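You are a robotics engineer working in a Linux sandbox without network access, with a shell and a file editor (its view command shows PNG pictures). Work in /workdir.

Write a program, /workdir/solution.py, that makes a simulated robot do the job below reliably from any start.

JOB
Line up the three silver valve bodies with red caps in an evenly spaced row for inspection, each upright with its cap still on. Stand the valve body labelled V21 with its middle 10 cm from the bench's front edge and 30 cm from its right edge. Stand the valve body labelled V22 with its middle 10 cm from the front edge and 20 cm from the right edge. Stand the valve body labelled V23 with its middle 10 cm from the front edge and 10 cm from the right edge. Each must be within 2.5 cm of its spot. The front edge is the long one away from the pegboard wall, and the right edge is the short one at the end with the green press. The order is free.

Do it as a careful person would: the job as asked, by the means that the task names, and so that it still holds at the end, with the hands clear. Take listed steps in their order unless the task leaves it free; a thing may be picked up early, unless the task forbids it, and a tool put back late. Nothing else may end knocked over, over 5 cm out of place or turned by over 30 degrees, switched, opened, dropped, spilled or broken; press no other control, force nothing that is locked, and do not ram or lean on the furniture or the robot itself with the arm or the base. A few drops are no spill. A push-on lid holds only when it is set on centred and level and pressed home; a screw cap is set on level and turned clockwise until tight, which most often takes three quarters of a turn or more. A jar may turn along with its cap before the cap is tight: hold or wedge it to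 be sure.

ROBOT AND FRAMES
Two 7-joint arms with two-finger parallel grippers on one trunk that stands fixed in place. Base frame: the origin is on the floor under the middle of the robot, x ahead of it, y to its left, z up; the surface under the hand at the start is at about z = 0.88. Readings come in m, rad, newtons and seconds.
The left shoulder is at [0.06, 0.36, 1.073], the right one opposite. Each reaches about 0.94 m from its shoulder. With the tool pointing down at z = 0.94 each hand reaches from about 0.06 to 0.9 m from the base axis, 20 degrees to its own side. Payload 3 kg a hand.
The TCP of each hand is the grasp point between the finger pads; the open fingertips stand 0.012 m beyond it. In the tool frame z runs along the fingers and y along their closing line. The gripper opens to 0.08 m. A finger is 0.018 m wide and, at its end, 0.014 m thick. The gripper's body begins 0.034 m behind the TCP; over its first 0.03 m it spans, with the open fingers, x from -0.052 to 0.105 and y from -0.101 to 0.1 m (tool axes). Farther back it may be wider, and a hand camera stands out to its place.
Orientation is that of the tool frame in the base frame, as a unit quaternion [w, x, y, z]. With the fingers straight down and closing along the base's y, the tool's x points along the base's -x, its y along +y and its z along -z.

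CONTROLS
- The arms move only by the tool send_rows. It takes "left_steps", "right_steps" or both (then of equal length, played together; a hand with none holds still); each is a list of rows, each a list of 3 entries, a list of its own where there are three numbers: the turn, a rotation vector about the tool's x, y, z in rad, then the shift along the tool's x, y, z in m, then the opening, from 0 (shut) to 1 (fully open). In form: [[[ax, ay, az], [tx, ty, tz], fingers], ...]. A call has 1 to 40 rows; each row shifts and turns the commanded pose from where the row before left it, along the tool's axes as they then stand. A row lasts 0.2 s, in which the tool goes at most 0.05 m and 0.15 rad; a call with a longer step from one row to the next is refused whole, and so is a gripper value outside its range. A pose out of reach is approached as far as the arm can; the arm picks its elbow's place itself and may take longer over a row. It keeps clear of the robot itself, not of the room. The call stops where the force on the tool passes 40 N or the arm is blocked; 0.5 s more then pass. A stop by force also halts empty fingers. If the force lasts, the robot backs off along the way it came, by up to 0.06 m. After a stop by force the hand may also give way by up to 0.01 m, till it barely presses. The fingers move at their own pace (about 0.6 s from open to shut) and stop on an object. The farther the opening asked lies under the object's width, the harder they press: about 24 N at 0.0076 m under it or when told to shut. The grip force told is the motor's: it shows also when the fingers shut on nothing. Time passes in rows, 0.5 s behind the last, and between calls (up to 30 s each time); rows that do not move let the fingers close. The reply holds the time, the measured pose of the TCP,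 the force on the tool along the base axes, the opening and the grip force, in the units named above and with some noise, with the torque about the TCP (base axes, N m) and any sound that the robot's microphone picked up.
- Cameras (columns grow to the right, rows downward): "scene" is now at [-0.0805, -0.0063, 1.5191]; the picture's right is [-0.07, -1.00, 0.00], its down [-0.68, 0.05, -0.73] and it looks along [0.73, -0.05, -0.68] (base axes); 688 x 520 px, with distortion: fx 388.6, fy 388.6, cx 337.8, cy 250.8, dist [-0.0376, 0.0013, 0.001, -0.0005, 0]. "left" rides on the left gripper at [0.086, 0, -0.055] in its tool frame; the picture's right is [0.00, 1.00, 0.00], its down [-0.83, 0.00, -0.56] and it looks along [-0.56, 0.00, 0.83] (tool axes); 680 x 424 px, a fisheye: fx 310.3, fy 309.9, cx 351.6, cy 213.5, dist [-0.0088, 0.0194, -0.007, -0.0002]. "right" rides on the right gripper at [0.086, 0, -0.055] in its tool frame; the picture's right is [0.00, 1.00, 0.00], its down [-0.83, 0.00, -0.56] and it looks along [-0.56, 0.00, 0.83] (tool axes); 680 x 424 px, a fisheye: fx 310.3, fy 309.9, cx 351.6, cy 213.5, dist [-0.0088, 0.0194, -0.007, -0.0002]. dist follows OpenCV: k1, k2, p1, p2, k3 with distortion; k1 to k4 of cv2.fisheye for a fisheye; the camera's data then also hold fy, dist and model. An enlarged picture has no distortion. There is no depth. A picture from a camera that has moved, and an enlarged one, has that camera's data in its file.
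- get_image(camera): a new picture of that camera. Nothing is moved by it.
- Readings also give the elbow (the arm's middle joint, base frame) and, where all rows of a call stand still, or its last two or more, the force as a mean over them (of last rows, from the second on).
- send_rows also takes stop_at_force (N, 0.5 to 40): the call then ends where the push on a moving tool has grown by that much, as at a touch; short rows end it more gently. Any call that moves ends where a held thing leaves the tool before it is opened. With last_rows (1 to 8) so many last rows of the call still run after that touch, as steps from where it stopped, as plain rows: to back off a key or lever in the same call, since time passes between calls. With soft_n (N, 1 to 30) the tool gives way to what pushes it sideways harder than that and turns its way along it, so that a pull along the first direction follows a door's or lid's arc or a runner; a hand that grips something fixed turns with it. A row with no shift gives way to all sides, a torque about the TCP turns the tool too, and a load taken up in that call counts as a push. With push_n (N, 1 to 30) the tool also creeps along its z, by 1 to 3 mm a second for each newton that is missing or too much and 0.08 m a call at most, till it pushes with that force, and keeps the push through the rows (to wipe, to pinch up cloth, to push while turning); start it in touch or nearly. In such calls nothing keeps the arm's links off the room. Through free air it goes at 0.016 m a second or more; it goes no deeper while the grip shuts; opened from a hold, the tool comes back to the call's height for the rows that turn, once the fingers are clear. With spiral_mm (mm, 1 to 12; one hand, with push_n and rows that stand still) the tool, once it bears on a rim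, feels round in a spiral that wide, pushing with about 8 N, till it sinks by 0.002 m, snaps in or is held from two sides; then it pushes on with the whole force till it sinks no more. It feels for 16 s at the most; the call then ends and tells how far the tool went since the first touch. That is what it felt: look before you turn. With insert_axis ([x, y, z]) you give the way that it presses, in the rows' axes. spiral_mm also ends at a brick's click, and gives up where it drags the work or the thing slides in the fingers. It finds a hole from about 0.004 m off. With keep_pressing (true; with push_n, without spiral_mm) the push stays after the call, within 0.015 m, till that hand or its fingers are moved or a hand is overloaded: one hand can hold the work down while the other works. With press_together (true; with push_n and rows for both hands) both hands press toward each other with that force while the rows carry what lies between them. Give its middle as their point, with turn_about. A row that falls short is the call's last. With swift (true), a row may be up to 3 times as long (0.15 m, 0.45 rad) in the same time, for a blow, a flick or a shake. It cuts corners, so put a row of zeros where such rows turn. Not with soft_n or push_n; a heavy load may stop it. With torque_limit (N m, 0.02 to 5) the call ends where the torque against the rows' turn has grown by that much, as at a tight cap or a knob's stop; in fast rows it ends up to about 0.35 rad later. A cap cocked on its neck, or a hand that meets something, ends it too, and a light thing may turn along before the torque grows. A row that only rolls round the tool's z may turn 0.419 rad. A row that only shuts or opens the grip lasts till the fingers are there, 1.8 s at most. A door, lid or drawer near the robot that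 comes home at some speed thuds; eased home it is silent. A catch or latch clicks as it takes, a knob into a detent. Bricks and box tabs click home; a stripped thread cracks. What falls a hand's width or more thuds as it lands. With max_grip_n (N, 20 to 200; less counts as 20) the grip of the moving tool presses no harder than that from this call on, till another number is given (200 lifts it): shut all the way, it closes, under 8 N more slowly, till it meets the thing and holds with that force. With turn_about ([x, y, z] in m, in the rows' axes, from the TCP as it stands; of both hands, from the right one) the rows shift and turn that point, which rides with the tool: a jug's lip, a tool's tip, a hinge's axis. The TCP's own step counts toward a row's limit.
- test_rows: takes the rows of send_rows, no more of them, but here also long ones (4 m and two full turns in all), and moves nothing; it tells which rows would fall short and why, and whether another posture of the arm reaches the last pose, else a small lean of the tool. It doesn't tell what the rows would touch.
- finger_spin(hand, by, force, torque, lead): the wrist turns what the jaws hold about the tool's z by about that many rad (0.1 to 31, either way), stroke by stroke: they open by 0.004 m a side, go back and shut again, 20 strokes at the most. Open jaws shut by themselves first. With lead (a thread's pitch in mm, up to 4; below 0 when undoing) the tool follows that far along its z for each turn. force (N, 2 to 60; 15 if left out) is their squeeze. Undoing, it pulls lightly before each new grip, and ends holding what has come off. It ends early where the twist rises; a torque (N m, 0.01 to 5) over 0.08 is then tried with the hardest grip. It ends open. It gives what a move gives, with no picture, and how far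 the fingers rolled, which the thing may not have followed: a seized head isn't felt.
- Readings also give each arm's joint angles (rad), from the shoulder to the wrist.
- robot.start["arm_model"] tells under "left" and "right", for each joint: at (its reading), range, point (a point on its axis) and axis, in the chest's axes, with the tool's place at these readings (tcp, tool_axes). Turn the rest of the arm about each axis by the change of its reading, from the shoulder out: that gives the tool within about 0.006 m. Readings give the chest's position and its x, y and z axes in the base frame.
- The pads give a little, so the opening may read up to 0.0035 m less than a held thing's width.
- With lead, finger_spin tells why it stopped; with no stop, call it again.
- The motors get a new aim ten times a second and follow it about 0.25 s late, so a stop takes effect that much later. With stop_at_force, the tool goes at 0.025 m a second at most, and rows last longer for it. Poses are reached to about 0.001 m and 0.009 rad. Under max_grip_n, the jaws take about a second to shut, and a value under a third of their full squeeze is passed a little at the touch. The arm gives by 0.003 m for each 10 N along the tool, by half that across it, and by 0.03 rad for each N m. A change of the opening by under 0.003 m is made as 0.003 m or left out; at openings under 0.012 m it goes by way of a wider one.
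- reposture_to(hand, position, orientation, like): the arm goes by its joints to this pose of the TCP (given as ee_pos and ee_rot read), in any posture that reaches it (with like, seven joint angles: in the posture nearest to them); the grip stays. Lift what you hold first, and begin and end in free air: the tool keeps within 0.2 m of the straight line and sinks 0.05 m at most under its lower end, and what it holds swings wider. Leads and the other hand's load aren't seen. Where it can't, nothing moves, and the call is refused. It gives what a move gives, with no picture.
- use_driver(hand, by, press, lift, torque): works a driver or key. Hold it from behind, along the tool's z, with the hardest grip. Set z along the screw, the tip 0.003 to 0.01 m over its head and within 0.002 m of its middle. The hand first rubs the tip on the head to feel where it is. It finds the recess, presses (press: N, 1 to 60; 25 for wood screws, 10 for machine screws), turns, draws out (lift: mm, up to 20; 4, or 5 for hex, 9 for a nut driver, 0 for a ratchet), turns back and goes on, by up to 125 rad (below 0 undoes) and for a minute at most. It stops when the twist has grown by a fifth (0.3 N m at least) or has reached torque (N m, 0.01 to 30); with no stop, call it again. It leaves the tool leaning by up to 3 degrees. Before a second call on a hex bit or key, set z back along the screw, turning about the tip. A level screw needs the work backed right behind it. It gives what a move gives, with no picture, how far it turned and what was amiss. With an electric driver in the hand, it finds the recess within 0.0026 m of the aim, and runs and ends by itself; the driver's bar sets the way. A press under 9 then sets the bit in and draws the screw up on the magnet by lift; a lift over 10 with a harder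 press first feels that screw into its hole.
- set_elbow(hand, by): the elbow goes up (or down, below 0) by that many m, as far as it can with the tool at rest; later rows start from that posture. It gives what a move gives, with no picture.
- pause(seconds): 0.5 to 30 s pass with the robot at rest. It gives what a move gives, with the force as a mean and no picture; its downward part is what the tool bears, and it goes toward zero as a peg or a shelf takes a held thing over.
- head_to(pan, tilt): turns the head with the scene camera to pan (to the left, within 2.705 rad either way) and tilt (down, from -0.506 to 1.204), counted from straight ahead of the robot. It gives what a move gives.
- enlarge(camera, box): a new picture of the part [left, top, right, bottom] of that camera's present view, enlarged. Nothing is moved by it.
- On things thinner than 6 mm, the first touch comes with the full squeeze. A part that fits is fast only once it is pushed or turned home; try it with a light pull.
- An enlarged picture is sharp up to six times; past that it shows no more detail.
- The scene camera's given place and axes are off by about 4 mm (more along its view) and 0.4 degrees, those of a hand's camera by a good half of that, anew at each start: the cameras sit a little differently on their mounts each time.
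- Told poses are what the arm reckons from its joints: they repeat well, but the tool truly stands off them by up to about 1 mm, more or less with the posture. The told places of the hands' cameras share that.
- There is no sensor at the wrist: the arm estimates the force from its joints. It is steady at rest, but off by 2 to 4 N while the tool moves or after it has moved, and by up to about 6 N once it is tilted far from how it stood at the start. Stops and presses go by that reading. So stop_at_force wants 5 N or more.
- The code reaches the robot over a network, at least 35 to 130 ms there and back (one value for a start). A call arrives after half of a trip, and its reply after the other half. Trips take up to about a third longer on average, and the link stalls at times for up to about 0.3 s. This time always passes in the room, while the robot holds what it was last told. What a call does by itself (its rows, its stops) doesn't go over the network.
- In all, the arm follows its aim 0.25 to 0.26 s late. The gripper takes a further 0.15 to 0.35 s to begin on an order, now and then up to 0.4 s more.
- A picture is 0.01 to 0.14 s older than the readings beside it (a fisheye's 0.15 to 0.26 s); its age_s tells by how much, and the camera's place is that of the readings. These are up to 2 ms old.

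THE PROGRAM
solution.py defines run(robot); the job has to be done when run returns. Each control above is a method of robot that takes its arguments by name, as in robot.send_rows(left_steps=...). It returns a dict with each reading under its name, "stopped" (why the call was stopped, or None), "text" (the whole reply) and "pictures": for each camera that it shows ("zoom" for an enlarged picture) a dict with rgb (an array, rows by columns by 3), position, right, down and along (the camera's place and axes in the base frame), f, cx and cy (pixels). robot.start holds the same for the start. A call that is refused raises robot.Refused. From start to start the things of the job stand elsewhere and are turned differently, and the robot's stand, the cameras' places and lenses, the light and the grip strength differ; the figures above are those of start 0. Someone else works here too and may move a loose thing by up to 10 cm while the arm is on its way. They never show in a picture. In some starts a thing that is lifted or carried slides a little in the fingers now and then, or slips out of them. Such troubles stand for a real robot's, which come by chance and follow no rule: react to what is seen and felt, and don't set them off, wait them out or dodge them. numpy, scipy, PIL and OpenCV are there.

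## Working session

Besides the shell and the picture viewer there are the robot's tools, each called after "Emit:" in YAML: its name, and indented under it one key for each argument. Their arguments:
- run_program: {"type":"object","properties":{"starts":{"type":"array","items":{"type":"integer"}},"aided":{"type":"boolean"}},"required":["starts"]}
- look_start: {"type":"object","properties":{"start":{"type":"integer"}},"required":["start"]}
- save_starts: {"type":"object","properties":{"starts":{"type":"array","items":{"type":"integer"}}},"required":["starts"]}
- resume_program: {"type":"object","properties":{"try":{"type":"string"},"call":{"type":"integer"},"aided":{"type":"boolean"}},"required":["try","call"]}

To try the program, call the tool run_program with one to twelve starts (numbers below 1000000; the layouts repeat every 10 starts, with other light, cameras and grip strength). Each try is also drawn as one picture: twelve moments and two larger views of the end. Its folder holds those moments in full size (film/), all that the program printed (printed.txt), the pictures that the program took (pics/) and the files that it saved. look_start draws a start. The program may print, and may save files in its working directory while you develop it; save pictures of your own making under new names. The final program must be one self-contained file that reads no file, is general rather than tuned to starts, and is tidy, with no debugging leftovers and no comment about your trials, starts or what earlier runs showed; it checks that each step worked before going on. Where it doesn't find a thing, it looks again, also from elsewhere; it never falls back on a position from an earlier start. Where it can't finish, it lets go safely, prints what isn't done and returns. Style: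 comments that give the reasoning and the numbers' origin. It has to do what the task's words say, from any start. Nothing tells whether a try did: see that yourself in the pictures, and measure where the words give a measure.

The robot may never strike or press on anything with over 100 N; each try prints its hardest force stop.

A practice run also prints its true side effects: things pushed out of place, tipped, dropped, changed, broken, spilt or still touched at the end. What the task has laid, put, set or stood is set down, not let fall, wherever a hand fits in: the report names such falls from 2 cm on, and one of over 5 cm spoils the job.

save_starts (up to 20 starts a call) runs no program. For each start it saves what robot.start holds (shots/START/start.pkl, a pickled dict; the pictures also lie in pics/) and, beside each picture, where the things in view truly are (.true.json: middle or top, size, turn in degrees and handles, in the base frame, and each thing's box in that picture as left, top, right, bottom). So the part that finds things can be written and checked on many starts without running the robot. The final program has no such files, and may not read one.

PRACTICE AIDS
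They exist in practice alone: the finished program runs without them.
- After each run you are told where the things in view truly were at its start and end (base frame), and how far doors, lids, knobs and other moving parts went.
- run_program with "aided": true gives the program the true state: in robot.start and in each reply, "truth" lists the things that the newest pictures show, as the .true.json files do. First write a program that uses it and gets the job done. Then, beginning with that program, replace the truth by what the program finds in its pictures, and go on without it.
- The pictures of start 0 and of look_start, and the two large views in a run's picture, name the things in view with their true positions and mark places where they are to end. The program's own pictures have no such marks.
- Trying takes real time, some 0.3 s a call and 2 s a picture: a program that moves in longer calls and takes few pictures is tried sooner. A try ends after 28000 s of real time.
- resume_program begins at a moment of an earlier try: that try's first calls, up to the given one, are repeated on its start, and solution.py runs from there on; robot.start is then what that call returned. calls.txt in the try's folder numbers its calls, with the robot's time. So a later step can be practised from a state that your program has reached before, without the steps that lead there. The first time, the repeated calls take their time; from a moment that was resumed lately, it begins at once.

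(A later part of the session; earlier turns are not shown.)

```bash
                if valve.name and gap(valve.xy, self.map.landing(valve.name)) > ON_SPOT]

    def next_move(self):
        """(valve, goal): the first move of the order that has the roomiest ways, or None."""
        plans = []
        for order in itertools.permutations(self.misplaced()):
            standing, placed, cost = list(self.valves), [], 0.0
            for valve in order:
                goal, others = self.map.landing(valve.name), [v for v in standing if v is not valve]
                if self.map.can_land(goal, others):
                    cost += self.map.route(valve.xy, goal, others)[2]
                    standing = others + [Valve(goal, self.bench.front)]
                    placed.append((valve, goal))
            if placed:
                plans.append((-len(placed), cost, placed[0]))
        if plans:
            return min(plans, key=lambda plan: plan[:2])[2]
        # They stand on each other's spots: one has to step aside.
        for waiting in self.misplaced():
            goal = self.map.landing(waiting.name)
            for valve in self.others(waiting):
                if self.map.can_land(goal, []) and not self.map.can_land(goal, [valve]):
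                    parking = self.map.parking(valve, self.others(valve))
                    return None if parking is None else (valve, parking)
        return None

    def choose_grip(self, valve):
        """(azimuth, width): across the block's width, unless only its length has room for fingers."""
        def finger_room(grip):
            azimuth, width = grip
            fingers = valve.xy + np.outer([-1, 1], (width / 2 + 0.019) * heading(azimuth + np.pi / 2))
            return min([0.018] + [other.distance(fingers).min() for other in self.others(valve)])

        return max([(self.toward_front(valve.yaw), 2 * HALF_WIDTH),
                    (self.toward_front(valve.yaw + np.pi / 2), 2 * HALF_LENGTH)], key=finger_room)

    # Handling

    def pick(self, valve, azimuth, width):
        """Comes down round the block and grips it; False, with open fingers, if a check fails."""
        arm, pitch = self.arm, pitch_to_reach(valve.xy, azimuth)
        # 12 mm a side, three times the hand camera's error, and no wider for the neighbours' sake.
        arm.asked_opening = min(width + 0.024, MAX_OPENING)
        if not arm.move(above(valve.xy, CLEAR_HEIGHT), azimuth, pitch, step=0.02):
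            return False
        arm.move(above(valve.xy, GRIP_HEIGHT), stop_at=TOUCH)
        if gap(arm.position, above(valve.xy, GRIP_HEIGHT)) > 0.004:
            return False
        view = close_up(self.picture("left"), above(valve.xy, BLOCK_TOP))
        if not fit_block(view, valve.xy, [valve.yaw], np.arange(-0.004, 0.0041, 0.001)):
            return False
        # 9 mm under the width is the full squeeze, yet the fingers can never close on the cap.
        self.holding = True
        arm.set_opening(width - 0.009)
        if abs(arm.opening - width) > 0.003:
            self.release()
        return self.holding

    def carry(self, way, lift, azimuth):
        """Takes the held valve along the way; False where it meets something or the grip changes.

        The pace is slow, so that the fingers stop within a centimetre of where a valve leaves them.
        """
        arm = self.arm
        width, first_azimuth = arm.opening, arm.azimuth
        turn = within_wrist_range(azimuth) - first_azimuth
        lengths = np.concatenate([[0], np.cumsum(gap(way[1:], way[:-1]))]) + 1e-9
        if not arm.set_height(GRIP_HEIGHT + lift, step=0.005):
            return False
        for start, end, first, last in zip(way, way[1:], lengths, lengths[1:]):
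            legs = int((last - first) / 0.1) + 1  # the grip is checked every 10 cm at least
            for share in np.arange(1, legs + 1) / legs:
                if abs(arm.opening - width) > 0.0012:  # off the block, onto the boss 2 mm narrower
                    return False
                done = (first + share * (last - first)) / lengths[-1]
                if not arm.move(above(start + share * (end - start), GRIP_HEIGHT + lift),
                                first_azimuth + done * turn, stop_at=BUMP):
                    return False
        return True

    def set_down(self):
        """Lowers the hand till the valve stands; False if it met something higher than the bench."""
        arm = self.arm
        for _ in range(2):
            if arm.opening < arm.asked_opening + 0.003:  # nothing is between the fingers
                return True
            arm.set_height(GRIP_HEIGHT - 0.004, stop_at=TOUCH)
            # A valve that has slid down to its boss meets the bench up to 25 mm early.
            if arm.position[2] < BENCH_Z + GRIP_HEIGHT + 0.026:
                return True
        return False

    def release(self):
        self.arm.set_opening(min(self.arm.opening + 0.026, MAX_OPENING))
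        self.holding = False

    def relocate(self, valve, goal):
        """One try at standing a valve on the goal. Whatever comes of it, the hand ends over it."""
        arm, name = self.arm, valve.name
        valve, moved = self.examine(valve.xy, self.choose_grip(valve)[0])
        if moved or not valve or valve.name != name:
            print(f"{name}: things are not as they were seen; looking again")
            return
        if gap(valve.xy, goal) <= ON_SPOT:
            return
        azimuth, width = self.choose_grip(valve)
        way, lift, _ = self.map.route(valve.xy, goal, self.others(valve))
        if not self.pick(valve, azimuth, width):
            print(f"{name}: no good grip; looking again")
            arm.set_height(HOVER_HEIGHT, step=0.02)
            return
        # It ends square to the row, with the end that faced the front most facing it fully.
        if not self.carry(way, lift, azimuth + self.bench.front - self.toward_front(valve.yaw)):
            print(f"{name}: the carry ended early ({arm.reading['stopped'] or 'the grip changed'})")
        if not self.set_down():
            print(f"{name}: something is under it; taking it back")
            self.carry(np.array([arm.position[:2], way[0]]), HIGH_LIFT, azimuth)
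            self.set_down()
        self.release()
        valve.xy, valve.by_hand = arm.position[:2], False
        arm.set_height(CLEAR_HEIGHT, step=0.02)
        self.examine(valve.xy, arm.azimuth)

    def row_is_right(self):
        """The last check, from above: all three upright, capped and on their spots."""
        found = self.valves_in(self.view_from_above(SPOTS["V22"][0], 0.08))
        found = [self.remember(valve) for valve in found]
        return {valve.name for valve in found} >= set(SPOTS) and not self.misplaced()

    def work(self):
        for arm in (self.arm, Arm(self.robot, "right")):
            arm.leave_start()
            arm.park()
        self.find_bench()
        idle = 0
        for _ in range(MAX_ROUNDS):
            self.survey()
            move = self.next_move()
            if move:
                self.relocate(*move)
            elif self.row_is_right():
                return
            else:
                idle += 1
                if idle == 3:
                    raise Stuck("a valve was not found upright and capped, or its spot is not free")
        raise Stuck("too many tries")

    def let_go(self):
        """Leaves nothing in the hand, and the hand clear of the bench."""
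        if self.holding:
            self.set_down()
            self.release()
        if self.arm.position[2] < BENCH_Z + CLEAR_HEIGHT:
            self.arm.set_height(HOVER_HEIGHT, step=0.02)

    def report(self):
        for name, spot in SPOTS.items():
            valve = next((valve for valve in self.valves if valve.name == name), None)
            if valve is None:
                print(f"{name}: NOT DONE, not found upright with its cap on")
                continue
            place = self.bench.measure(valve.xy)
            state = "in place" if gap(place, spot) <= 0.02 else "NOT DONE"
            print(f"{name}: {state}, {100 * place[0]:.1f} cm from the right edge, {100 * place[1]:.1f} from the front")


def run(robot):
    job = Job(robot)
    try:
        job.work()
    except (Stuck, robot.Refused) as reason:
        print(f"Stopped: {reason}")
    finally:
        job.let_go()
    job.report()
E
sed -i '/azimuth, _, pitch = self.rotation.as_euler("ZXY")/d' solution.py
cat > dev/t_all.py <<'E'
import pickle,sys,glob,json,time,numpy as np
sys.path.insert(0,'.'); sys.path.insert(0,'dev'); from solution import *; import solution as S; from exp1 import down
print((tool_rotation(2.3,0.5).inv()*(down(2.3)*Rotation.from_rotvec([0,0.5,0]))).magnitude())
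def true_corner(T):
    b=[t for t in T if t['name']=='workbench top'][0]; a=np.radians(b['yaw']); u=heading(a); v=np.array([-u[1],u[0]]); return np.array(b['top'][:2])+u*1.05-v*0.33
def score(p,v):
    view=close_up(p,above(v.xy,BLOCK_TOP)); return edge_score(view,edge_field(view,v.xy),np.array([*v.xy,v.yaw]))
for f in sorted(glob.glob('runs/004_start*/log.pkl')):
    L=pickle.load(open(f,'rb')); c=true_corner(L[0][2]); t0=time.time()
    b=find_corner(L[0][1]); t1=time.time()-t0
    r,g,bl=np.moveaxis(colours(L[0][1], above(b.cells(0.005)[:60], 0)), -1, 0); gr=((g > 1.25 * r) & (g > bl)).sum() * 0.005 ** 2
    b2=refine_corner([l for l in L if l[0]=='row'][0][1],b)
    caps=find_caps(L[0][1],b2)
    dn=[]
    for l in L:
        if l[0]=='down':
            t=min([t for t in l[2] if t['name']=='dispensing valve body'],key=lambda t:gap(t['centre'],l[3]['left_ee_pos'])); xy=np.array(t['centre'][:2]); yaw=np.radians(t['yaw']-90)
            view=close_up(l[1],above(xy,BLOCK_TOP)); v=fit_block(view,xy,[yaw],np.arange(-0.004,0.0041,0.001))
            w=[fit_block(view,xy+0.012*heading(yaw+a),[yaw],np.arange(-0.004,0.0041,0.001)) is not None for a in (0,1.57,3.14)]
            dn.append((v and round(float(score(l[1],v)),2),sum(w)))
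    print(f[9:15],'%.1fs green %.4f'%(t1,gr),((b2.corner-c)*1000).round(1),len(caps),dn)
E
python3 dev/t_all.py
```

```text
1.831920557255352e-16
start1 0.9s green 0.0057 [-4.3 -0.2] 4 [(0.33, 1), (0.36, 2), (0.39, 1)]
start2 0.8s green 0.0047 [0.4 1.5] 4 [(0.35, 1), (0.38, 1), (0.38, 1)]
start3 0.8s green 0.0064 [-3.6 -4.2] 4 [(0.23, 0), (0.29, 0), (0.32, 2)]
start4 0.8s green 0.0073 [-0.   0.8] 4 [(0.36, 1), (0.38, 1), (0.4, 1)]
start5 0.7s green 0.0047 [-0.4  1.8] 4 [(0.25, 1), (None, 1), (0.35, 1)]
start6 0.8s green 0.0034 [2.8 0.1] 4 [(0.26, 0), (None, 0), (0.31, 3)]
start7 0.9s green 0.0095 [-2.9 -1.4] 4 [(0.24, 0), (0.26, 0), (0.29, 0)]
start8 1.0s green 0.0105 [-0.4 -0.3] 4 [(0.35, 2), (0.35, 1), (0.41, 1)]
```

```bash
cd /workdir && cat -n solution.py | sed -n 1,420p
```

```text
     1	"""Stand the valve bodies V21, V22 and V23 in a row along the bench's front edge.
     2	
     3	The right arm is put out of the way and the left one does the work. The scene camera gives the
     4	overview: where the valves stand, which is which, and what else lies on the bench. The hand
     5	camera, nearer and better placed, measures the bench's corner and each valve just before it is
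     6	gripped. One valve is moved per round and each round begins with a fresh look, so a valve that
     7	has slipped or has been moved by someone is simply found again.
     8	
     9	Units are metres and radians, in the base frame unless said otherwise.
    10	"""
    11	import itertools
    12	from dataclasses import dataclass, replace
    13	
    14	import cv2
    15	import numpy as np
    16	from scipy import ndimage, optimize, sparse
    17	from scipy.sparse.csgraph import dijkstra
    18	from scipy.spatial.transform import Rotation
    19	
    20	# The job: each valve's spot as (from the right edge, from the front edge).
    21	SPOTS = {"V21": (0.30, 0.10), "V22": (0.20, 0.10), "V23": (0.10, 0.10)}
    22	ON_SPOT = 0.010  # of the 25 mm allowed; the rest is kept for the cameras' errors
    23	MAX_ROUNDS = 16  # three are needed; the others are for slips and moved things
    24	
    25	# The given height of the bench. All "heights" below count from it.
    26	BENCH_Z = 0.88
    27	UP = np.array([0.0, 0.0, 1.0])
    28	
    29	# A valve's shape, triangulated from close pictures: a block with the label on one short face and
    30	# four screws on top, a round boss, and the cap. Rings are (radius, height).
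    31	HALF_LENGTH, HALF_WIDTH, BLOCK_TOP = 0.030, 0.019, 0.045
    32	SCREW_PLACE, SCREW_HEIGHT, SCREW_RADIUS = (0.0235, 0.0125), 0.048, 0.003
    33	BOSS_RINGS = [(0.018, BLOCK_TOP), (0.018, 0.059)]
    34	CAP_RINGS = [(0.0115, 0.060), (0.0115, 0.062), (0.0100, 0.076)]
    35	CAP_MIDDLE, CAP_TOP, LABEL_HEIGHT = 0.068, 0.076, 0.0345
    36	
    37	# The label's letters as pen strokes, in mm from the middle of each letter's foot.
    38	GLYPHS = {
    39	    "V": [(-3.1, 8.2), (0, 0.5), (3.1, 8.2)],
    40	    "1": [(-2, 6.5), (0.5, 8.1), (0.5, 0.7), (-2.1, 0.7), (3.2, 0.7)],
    41	    "2": [(-2.1, 6.6), (-1.4, 7.7), (0, 8.1), (1.5, 7.6), (2.1, 6.3), (1.4, 4.9), (-1.3, 2.5),
    42	          (-2.3, 0.7), (2.4, 0.7)],
    43	    "3": [(-2.1, 6.7), (-1.3, 7.8), (0, 8.1), (1.5, 7.6), (2, 6.4), (1.3, 4.9), (-0.3, 4.5),
    44	          (1.5, 4), (2.3, 2.5), (1.6, 1.1), (0, 0.6), (-1.5, 1.1), (-2.3, 2.1)],
    45	}
    46	LETTER_MIDDLES = (-7.35, 0.0, 6.9)
    47	
    48	# The robot, as given.
    49	SHOULDER = np.array([0.06, 0.36])
    50	HAND_CAMERA = np.array([0.086, 0.0, -0.055])
    51	MAX_OPENING = 0.08
    52	
    53	# The gripper's body begins 34 mm behind the TCP; this leaves it 4 mm over the cap, with the pads
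    54	# on the top 11 mm of the block.
    55	GRIP_HEIGHT = CAP_TOP - 0.034 + 0.004
    56	HOVER_HEIGHT = 0.17  # the hand camera sees a valve's whole top and its label from here
    57	CLEAR_HEIGHT = 0.11  # the fingertips are 2 cm over the caps
    58	# A valve is carried clear of flat things, with room to slide a little in the fingers, but no
    59	# higher than needed: should it fall and topple (17 mm more), it still drops less than 5 cm.
    60	LOW_LIFT = 0.030
    61	HIGH_LIFT = CAP_TOP + 0.015  # over the other valves, only where there is no way round
    62	TOUCH, BUMP = 6.0, 9.0  # N; the force reading wanders by up to 4 N while the arm moves
    63	
    64	SAME_VALVE = 0.03  # sightings nearer than this are of one valve: two can't stand within 38 mm
    65	
    66	
    67	class Stuck(Exception):
    68	    """The job can't be taken any further."""
    69	
    70	
    71	# ---------------------------------------------------------------------------------------------
    72	# Geometry and pictures
    73	
    74	def heading(angle):
    75	    return np.array([np.cos(angle), np.sin(angle)])
    76	
    77	
    78	def wrap(angle, period=2 * np.pi):
    79	    return (angle + period / 2) % period - period / 2
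    80	
    81	
    82	def gap(a, b):
    83	    return np.linalg.norm(np.subtract(a, b), axis=-1)
    84	
    85	
    86	def above(xy, height):
    87	    """The points at this height over the given places on the bench."""
    88	    xy = np.asarray(xy, float)
    89	    return np.concatenate([xy, np.full(xy.shape[:-1] + (1,), BENCH_Z + height)], axis=-1)
    90	
    91	
    92	def grid(origin, row_step, column_step, rows, columns):
    93	    row, column = np.indices((rows, columns))[..., None]
    94	    return origin + row * np.asarray(row_step) + column * np.asarray(column_step)
    95	
    96	
    97	def project(pic, points):
    98	    """Pixels of the points through the picture's own lens; far outside it for those not in view."""
    99	    rays = np.asarray(points, float) - pic["position"]
   100	    x, y, z = rays @ pic["right"], rays @ pic["down"], rays @ pic["along"]
   101	    in_view = z > 0.2 * np.hypot(x, y)
   102	    z = np.where(in_view, z, 1.0)
   103	    x, y = x / z, y / z
   104	    r2, k = x * x + y * y + 1e-12, pic.get("dist")
   105	    if pic.get("model") == "fisheye":
   106	        angle = np.arctan(np.sqrt(r2))
   107	        scale = angle * np.polyval([*k[::-1], 1.0], angle ** 2) / np.sqrt(r2)
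   108	        x, y = x * scale, y * scale
   109	    elif k is not None:
   110	        in_view &= r2 < 3.0  # farther out the polynomial may fold back into the picture
   111	        scale = np.polyval([k[4], k[1], k[0], 1.0], r2)
   112	        x, y = (x * scale + 2 * k[2] * x * y + k[3] * (r2 + 2 * x * x),
   113	                y * scale + 2 * k[3] * x * y + k[2] * (r2 + 2 * y * y))
   114	    pixels = np.stack([pic["cx"] + pic["f"] * x, pic["cy"] + pic.get("fy", pic["f"]) * y], axis=-1)
   115	    return np.where(in_view[..., None], pixels, -1e4)
   116	
   117	
   118	def colours(pic, points):
   119	    """The picture's colours at a grid of points; black outside the picture."""
   120	    pixels = project(pic, points).astype(np.float32)
   121	    return cv2.remap(pic["rgb"], pixels[..., 0], pixels[..., 1], cv2.INTER_LINEAR).astype(np.float32)
   122	
   123	
   124	def seen_at_height(pic, points, height):
   125	    """The places where the camera's rays through the points pass the given height."""
   126	    rays = points - pic["position"]
   127	    return (pic["position"] + rays * (BENCH_Z + height - pic["position"][2]) / rays[..., 2:])[..., :2]
   128	
   129	
   130	def outline(pic, points):
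   131	    """A mask of what the convex body through these points covers in the picture."""
   132	    hull = cv2.convexHull(np.round(project(pic, points) * 16).astype(np.int32))
   133	    return cv2.fillConvexPoly(np.zeros(pic["rgb"].shape[:2], np.uint8), hull, 1, shift=4) > 0
   134	
   135	
   136	def close_up(pic, centre):
   137	    """The 15 cm round a point, free of distortion and at 0.5 mm a pixel, whichever the camera."""
   138	    n, step = 150, 0.0005
   139	    distance = gap(centre, pic["position"])
   140	    along = (centre - pic["position"]) / distance
   141	    right = np.cross(pic["down"], along)
   142	    right /= np.linalg.norm(right)
   143	    down = np.cross(along, right)
   144	    points = grid(centre - n * step * (right + down), step * down, step * right, 2 * n + 1, 2 * n + 1)
   145	    return {"position": pic["position"], "right": right, "down": down, "along": along,
   146	            "f": distance / step, "cx": n, "cy": n, "rgb": colours(pic, points)}
   147	
   148	
   149	# ---------------------------------------------------------------------------------------------
   150	# Finding valves
   151	
   152	@dataclass(eq=False)
   153	class Valve:
   154	    xy: np.ndarray
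   155	    yaw: float  # of its long axis, either way along it
   156	    name: str = None
   157	    by_hand: bool = False  # measured by the hand camera
   158	
   159	    def distance(self, points):
   160	        """From places on the bench to the block's outline."""
   161	        axes = np.array([heading(self.yaw), heading(self.yaw + np.pi / 2)])
   162	        beyond = np.abs((points - self.xy) @ axes.T) - [HALF_LENGTH, HALF_WIDTH]
   163	        return np.linalg.norm(np.maximum(beyond, 0), axis=-1)
   164	
   165	    def corners(self, margin):
   166	        """Of the block, made larger by a margin."""
   167	        length = (HALF_LENGTH + margin) * heading(self.yaw)
   168	        width = (HALF_WIDTH + margin) * heading(self.yaw + np.pi / 2)
   169	        return np.array([above(self.xy + i * length + j * width, height)
   170	                         for i, j, height in itertools.product((-1, 1), (-1, 1), (0, BLOCK_TOP))])
   171	
   172	
   173	def nearest(valves, xy):
   174	    """The valve that stands at this place, if any."""
   175	    near = [valve for valve in valves if gap(valve.xy, xy) < SAME_VALVE]
   176	    return min(near, key=lambda valve: gap(valve.xy, xy), default=None)
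   177	
   178	
   179	def ring_points(xy, rings):
   180	    circle = heading(np.linspace(0, 2 * np.pi, 24, endpoint=False)).T
   181	    return np.vstack([above(xy + radius * circle, height) for radius, height in rings])
   182	
   183	
   184	def is_red(rgb):
   185	    """By ratios, which hold in any light; the last one tells red from orange, rust and bronze."""
   186	    r, g, b = np.moveaxis(rgb, -1, 0)
   187	    return (r > 45) & (r > 1.55 * g) & (r > 1.55 * b) & (g - b < 0.25 * (r - b))
   188	
   189	
   190	def find_caps(pic, bench):
   191	    """Places of the red blobs on the bench that are about as large as a cap would look there."""
   192	    step = 0.0015
   193	    places = bench.cells(step)
   194	    red = ndimage.binary_opening(is_red(colours(pic, above(places, CAP_MIDDLE))), iterations=2)
   195	    blobs, count = ndimage.label(red)
   196	    caps = []
   197	    for index in range(1, count + 1):
   198	        blob = places[blobs == index]
   199	        xy = blob.mean(axis=0)
   200	        shadow = seen_at_height(pic, ring_points(xy, CAP_RINGS), CAP_MIDDLE).astype(np.float32)
   201	        if 0.4 < len(blob) * step ** 2 / cv2.contourArea(cv2.convexHull(shadow)) < 2.0:
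   202	            caps.append(xy)
   203	    return caps
   204	
   205	
   206	def model_edges():
   207	    """Points on a valve's edges and screw heads, their directions, and the faces that meet there."""
   208	    samples = []
   209	    corners = np.array([[1, -1], [1, 1], [-1, 1], [-1, -1]])
   210	    sides = [(1, 0, 0), (0, 1, 0), (-1, 0, 0), (0, -1, 0)]
   211	    for i, side in enumerate(sides):
   212	        a, b = corners[[i, (i + 1) % 4]] * [HALF_LENGTH, HALF_WIDTH]
   213	        for start, end, faces in (((*a, BLOCK_TOP), (*b, BLOCK_TOP), (UP, UP)),
   214	                                  ((*a, 0), (*b, 0), (side, side)),
   215	                                  ((*a, 0), (*a, BLOCK_TOP), (side, sides[i - 1]))):
   216	            direction = np.subtract(end, start) / gap(end, start)
   217	            samples += [(start + t * direction, direction, faces)
   218	                        for t in np.arange(0.002, gap(end, start) - 0.001, 0.0015)]
   219	        samples += [((*(corners[i] * SCREW_PLACE + SCREW_RADIUS * heading(angle)), SCREW_HEIGHT),
   220	                     (*heading(angle + np.pi / 2), 0), (UP, UP))
   221	                    for angle in np.linspace(0, 2 * np.pi, 14, endpoint=False)]
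   222	    return [np.array(column, float) for column in zip(*samples)]
   223	
   224	
   225	EDGE_POINTS, EDGE_DIRECTIONS, EDGE_FACES = model_edges()
   226	
   227	
   228	def edge_field(view, xy):
   229	    """Each pixel's edge direction as a doubled angle, of length 1 where it stands out from noise.
   230	
   231	    Polished metal may look lighter or darker than the bench, so an edge's sign and strength
   232	    tell little. The boss and the cap hide part of the block and are left out.
   233	    """
   234	    smooth = cv2.GaussianBlur(np.log(view["rgb"] + 10), (0, 0), 1.2)
   235	    gx, gy = cv2.Sobel(smooth, -1, 1, 0), cv2.Sobel(smooth, -1, 0, 1)
   236	    gxx, gyy, gxy = (gx * gx).sum(axis=-1), (gy * gy).sum(axis=-1), (gx * gy).sum(axis=-1)
   237	    noise = 6 * np.median((gxx + gyy)[view["rgb"].any(axis=-1)]) + 1e-6
   238	    field = np.dstack([gxx - gyy, 2 * gxy]) / (gxx + gyy + noise)[..., None]
   239	    field = cv2.GaussianBlur(field, (0, 0), 1.2)
   240	    field[outline(view, ring_points(xy, BOSS_RINGS)) | outline(view, ring_points(xy, CAP_RINGS))] = 0
   241	    return field
   242	
   243	
   244	def edge_score(view, field, pose):
   245	    """How well a block at (x, y, yaw) lies on the picture's edges: 0 by chance, about 0.5 if true."""
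   246	    turn = Rotation.from_euler("z", pose[2]).as_matrix().T
   247	    points = above(pose[:2], 0) + EDGE_POINTS @ turn
   248	    facing = np.einsum("nfi,ni->nf", EDGE_FACES @ turn, view["position"] - points).max(axis=1) > 0
   249	    pixels = project(view, points[facing])
   250	    dx, dy = (project(view, points[facing] + 1e-4 * EDGE_DIRECTIONS[facing] @ turn) - pixels).T
   251	    doubled = 2 * np.arctan2(dy, dx)
   252	    cos, sin = (ndimage.map_coordinates(field[..., i], pixels.T[::-1], order=1) for i in (0, 1))
   253	    return -np.mean(cos * np.cos(doubled) + sin * np.sin(doubled))
   254	
   255	
   256	def fit_block(view, xy, yaws, shifts):
   257	    """The block that fits best near xy, or None where that is under half as good as a true one."""
   258	    field = edge_field(view, xy)
   259	    start = max((np.array([xy[0] + dx, xy[1] + dy, yaw])
   260	                 for dx, dy, yaw in itertools.product(shifts, shifts, yaws)),
   261	                key=lambda pose: edge_score(view, field, pose))
   262	    simplex = start + np.vstack([np.zeros(3), np.diag([0.001, 0.001, 0.03])])
   263	    best = optimize.minimize(lambda pose: -edge_score(view, field, pose), start, method="Nelder-Mead",
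   264	                             options={"initial_simplex": simplex, "xatol": 2e-4, "fatol": 1e-3})
   265	    return Valve(best.x[:2], best.x[2]) if -best.fun > 0.25 else None
   266	
   267	
   268	def fit_valve(pic, xy):
   269	    """The upright valve, cap on, that a red blob near xy belongs to; None if it is something else."""
   270	    view = close_up(pic, above(xy, BLOCK_TOP))
   271	    red = is_red(view["rgb"])
   272	    redness = view["rgb"] @ [1, -0.5, -0.5]
   273	    for _ in range(4):  # slide the model's cap onto the blob
   274	        cap = outline(view, ring_points(xy, CAP_RINGS))
   275	        blob = red & ndimage.binary_dilation(cap, iterations=12)
   276	        if blob.sum() <= 0.2 * cap.sum():
   277	            return None
   278	        blob &= redness > 0.45 * np.median(redness[blob])  # not its dim mirror image in the boss
   279	        row, column = np.subtract(ndimage.center_of_mass(blob), ndimage.center_of_mass(cap))
   280	        middle = above(xy, CAP_MIDDLE)
   281	        pixel = (middle - view["position"]) @ view["along"] / view["f"]
   282	        xy = seen_at_height(view, middle + pixel * (column * view["right"] + row * view["down"]), CAP_MIDDLE)
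   283	    if (blob & cap).sum() < 0.65 * (blob | cap).sum():
   284	        return None
   285	    return fit_block(view, xy, np.radians(np.arange(0, 180, 3)), (-0.0012, 0, 0.0012))
   286	
   287	
   288	def lettering(name):
   289	    """The name as it is printed, at 0.2 mm a pixel (drawn four times as fine, with a 1.5 mm pen)."""
   290	    image = np.full((200, 500), 255, np.uint8)
   291	    for letter, middle in zip(name, LETTER_MIDDLES):
   292	        stroke = [(250 + 20 * (middle + x), 186 - 20 * y) for x, y in GLYPHS[letter]]
   293	        cv2.polylines(image, [np.round(stroke).astype(np.int32)], False, 0, 30)
   294	    image = cv2.resize(image, (125, 50), interpolation=cv2.INTER_AREA)
   295	    return cv2.GaussianBlur(image.astype(np.float32), (0, 0), 1.5)
   296	
   297	
   298	def read_label(pic, valve):
   299	    """The name on the short face that the camera sees; None if it is blank or in any doubt."""
   300	    facing = max((valve.yaw, valve.yaw + np.pi), key=lambda a: heading(a) @ (pic["position"][:2] - valve.xy))
   301	    normal, across = np.append(heading(facing), 0), np.append(heading(facing + np.pi / 2), 0)
   302	    middle = above(valve.xy, LABEL_HEIGHT) + HALF_LENGTH * normal
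   303	    if (pic["position"] - middle) @ normal < 0.15 * gap(pic["position"], middle):
   304	        return None
   305	    words = {name: lettering(name) for name in SPOTS}
   306	    matches = {name: (-1.0, -1.0) for name in SPOTS}  # of the whole name, and of its last digit
   307	    # Seen at a slant, a small error of the yaw slopes and stretches the lettering.
   308	    for slope, stretch in itertools.product(np.linspace(-0.12, 0.12, 7), np.linspace(0.88, 1.12, 7)):
   309	        line = stretch * across + slope * UP
   310	        face = colours(pic, grid(middle + 0.010 * UP - 0.018 * line, -2e-4 * UP, 2e-4 * line, 100, 180))
   311	        face = cv2.GaussianBlur(face.mean(axis=-1), (0, 0), 1)
   312	        for name, word in words.items():
   313	            _, whole, _, (x, y) = cv2.minMaxLoc(cv2.matchTemplate(face, word, cv2.TM_CCOEFF_NORMED))
   314	            digit = cv2.matchTemplate(face[y:y + 50, x + 80:x + 120], word[:, 80:120], cv2.TM_CCOEFF_NORMED)
   315	            matches[name] = max(matches[name], (whole, digit.item()))
   316	    best, second = sorted(SPOTS, key=lambda name: -matches[name][1])[:2]
   317	    # Print matches its own name by over 0.9, a wrong digit by 0.2 less, and bare metal by 0.3.
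   318	    sure = min(matches[best]) > 0.8 and matches[best][1] > matches[second][1] + 0.1
   319	    return best if sure else None
   320	
   321	
   322	# ---------------------------------------------------------------------------------------------
   323	# Finding the bench
   324	
   325	@dataclass
   326	class Bench:
   327	    corner: np.ndarray  # where the front edge meets the right edge
   328	    angle: float  # of the front edge, from the corner to the left
   329	
   330	    def point(self, from_right, from_front):
   331	        return (self.corner + np.multiply.outer(from_right, heading(self.angle))
   332	                + np.multiply.outer(from_front, heading(self.angle - np.pi / 2)))
   333	
   334	    def measure(self, xy):
   335	        """A place as (from the right edge, from the front edge)."""
   336	        return (xy - self.corner) @ np.array([heading(self.angle), heading(self.angle - np.pi / 2)]).T
   337	
   338	    def cells(self, step):
   339	        """A grid over the part of the top that the arm can reach."""
   340	        return self.point(*np.meshgrid(np.arange(0, 0.95, step), np.arange(0, 0.55, step), indexing="ij"))
   341	
   342	    @property
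   343	    def front(self):
   344	        """The direction in which the front edge faces."""
   345	        return self.angle + np.pi / 2
   346	
   347	
   348	def has_press(pic, bench):
   349	    """Whether something green, of a press's size, stands along what is taken for the right edge."""
   350	    r, g, b = np.moveaxis(colours(pic, above(bench.cells(0.005)[:60], 0)), -1, 0)
   351	    return ((g > 1.25 * r) & (g > b)).sum() * 0.005 ** 2 > 0.003
   352	
   353	
   354	def find_corner(pic):
   355	    """The bench's front right corner to about 2 cm, or None.
   356	
   357	    In a plan view it is where a long edge (1 m of it is tried) and a short one (0.55 m) meet at a
   358	    right angle, both lighter on the inside, with the green press along the short one.
   359	    """
   360	    step, n, middle = 0.005, 480, np.array([0.6, 0.0])
   361	    plan = colours(pic, above(grid(middle - step * n / 2, [step, 0], [0, step], n, n), 0))
   362	    light = cv2.GaussianBlur(np.log(plan.mean(axis=-1) + 10), (0, 0), 1)
   363	    slope = np.dstack(np.gradient(light)) * ndimage.binary_erosion(plan.any(axis=-1), iterations=4)[..., None]
   364	    slope /= np.linalg.norm(slope, axis=-1, keepdims=True) + 0.02
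   365	    candidates = []
   366	    for angle in np.radians(np.arange(360)):
   367	        left, back = heading(angle), heading(angle - np.pi / 2)
   368	        axes = np.array([[back[1], left[1]], [back[0], left[0]]])
   369	        warp = np.column_stack([axes, n / 2 - axes @ [n / 2, n / 2]])
   370	        turned = cv2.warpAffine(slope, warp, (n, n), flags=cv2.INTER_LINEAR | cv2.WARP_INVERSE_MAP)
   371	        backward, leftward = turned @ back, turned @ left
   372	        long_edge, short_edge = (
   373	            cv2.blur(across - abs(along), size, anchor=(0, 0), borderType=cv2.BORDER_CONSTANT)
   374	            for across, along, size in ((backward, leftward, (1, 200)), (leftward, backward, (110, 1))))
   375	        _, score, _, (column, row) = cv2.minMaxLoc(np.minimum(long_edge, short_edge))
   376	        candidates.append((score, Bench(middle + step * ((row - n / 2) * left + (column - n / 2) * back), angle)))
   377	    # A clean edge scores 0.8; clutter that happens to line up, less than half of that.
   378	    candidates.sort(key=lambda candidate: -candidate[0])
   379	    return next((bench for score, bench in candidates if score > 0.45 and has_press(pic, bench)), None)
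   380	
   381	
   382	def fit_edge(strip, along, across):
   383	    """The straight edge in a strip of colours, as (how clear it is, 0 to 1; offset; slope)."""
   384	    change = ndimage.gaussian_filter(np.log(strip + 10), (0.7, 2.5, 0), order=(0, 1, 0))
   385	    lightness = change.mean(axis=-1, keepdims=True)
   386	    # The floor can be as light as the top, but is of another tint.
   387	    strength = np.abs(lightness[..., 0]) + 2 * gap(change, lightness)
   388	    strength /= strength + 4 * np.median(strength) + 1e-6
   389	    columns, rows = np.indices((len(across), len(along)))
   390	    lines = []
   391	    for slope in np.arange(-0.06, 0.06, 0.002):
   392	        line = [rows, columns + slope * along / (across[1] - across[0])]
   393	        votes = ndimage.map_coordinates(strength, line, order=1).mean(axis=1)
   394	        lines.append((votes.max(), across[votes.argmax()], slope))
   395	    return max(lines)
   396	
   397	
   398	def refine_corner(pic, bench):
   399	    """The corner from a picture taken over the top, where its side faces are hidden; or None."""
   400	    across = np.arange(-0.05, 0.05, 0.0005)
   401	    long, short = np.arange(0.03, 0.50, 0.005), np.arange(0.03, 0.28, 0.005)
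   402	    front_strip = colours(pic, above(bench.point(*np.broadcast_arrays(long[:, None], across)), 0))
   403	    right_strip = colours(pic, above(bench.point(*np.broadcast_arrays(across, short[:, None])), 0))
   404	    front_votes, front_offset, front_slope = fit_edge(front_strip, long, across)
   405	    right_votes, right_offset, right_slope = fit_edge(right_strip, short, across)
   406	    if min(front_votes, right_votes) < 0.5 or abs(front_slope + right_slope) > np.radians(2):
   407	        return None
   408	    return Bench(bench.point(right_offset, front_offset), bench.angle - front_slope)
   409	
   410	
   411	# ---------------------------------------------------------------------------------------------
   412	# Planning a carry
   413	
   414	class BenchMap:
   415	    """How far each place on the bench is from its edges and from things other than the valves."""
   416	
   417	    STEP = 0.005
   418	    NEEDED = 0.045  # round a carried valve's middle: 36 mm to its corners, 40 mm to the fingers' backs
   419	    WANTED = 0.075  # with a margin for the scene camera's error
   420	
```

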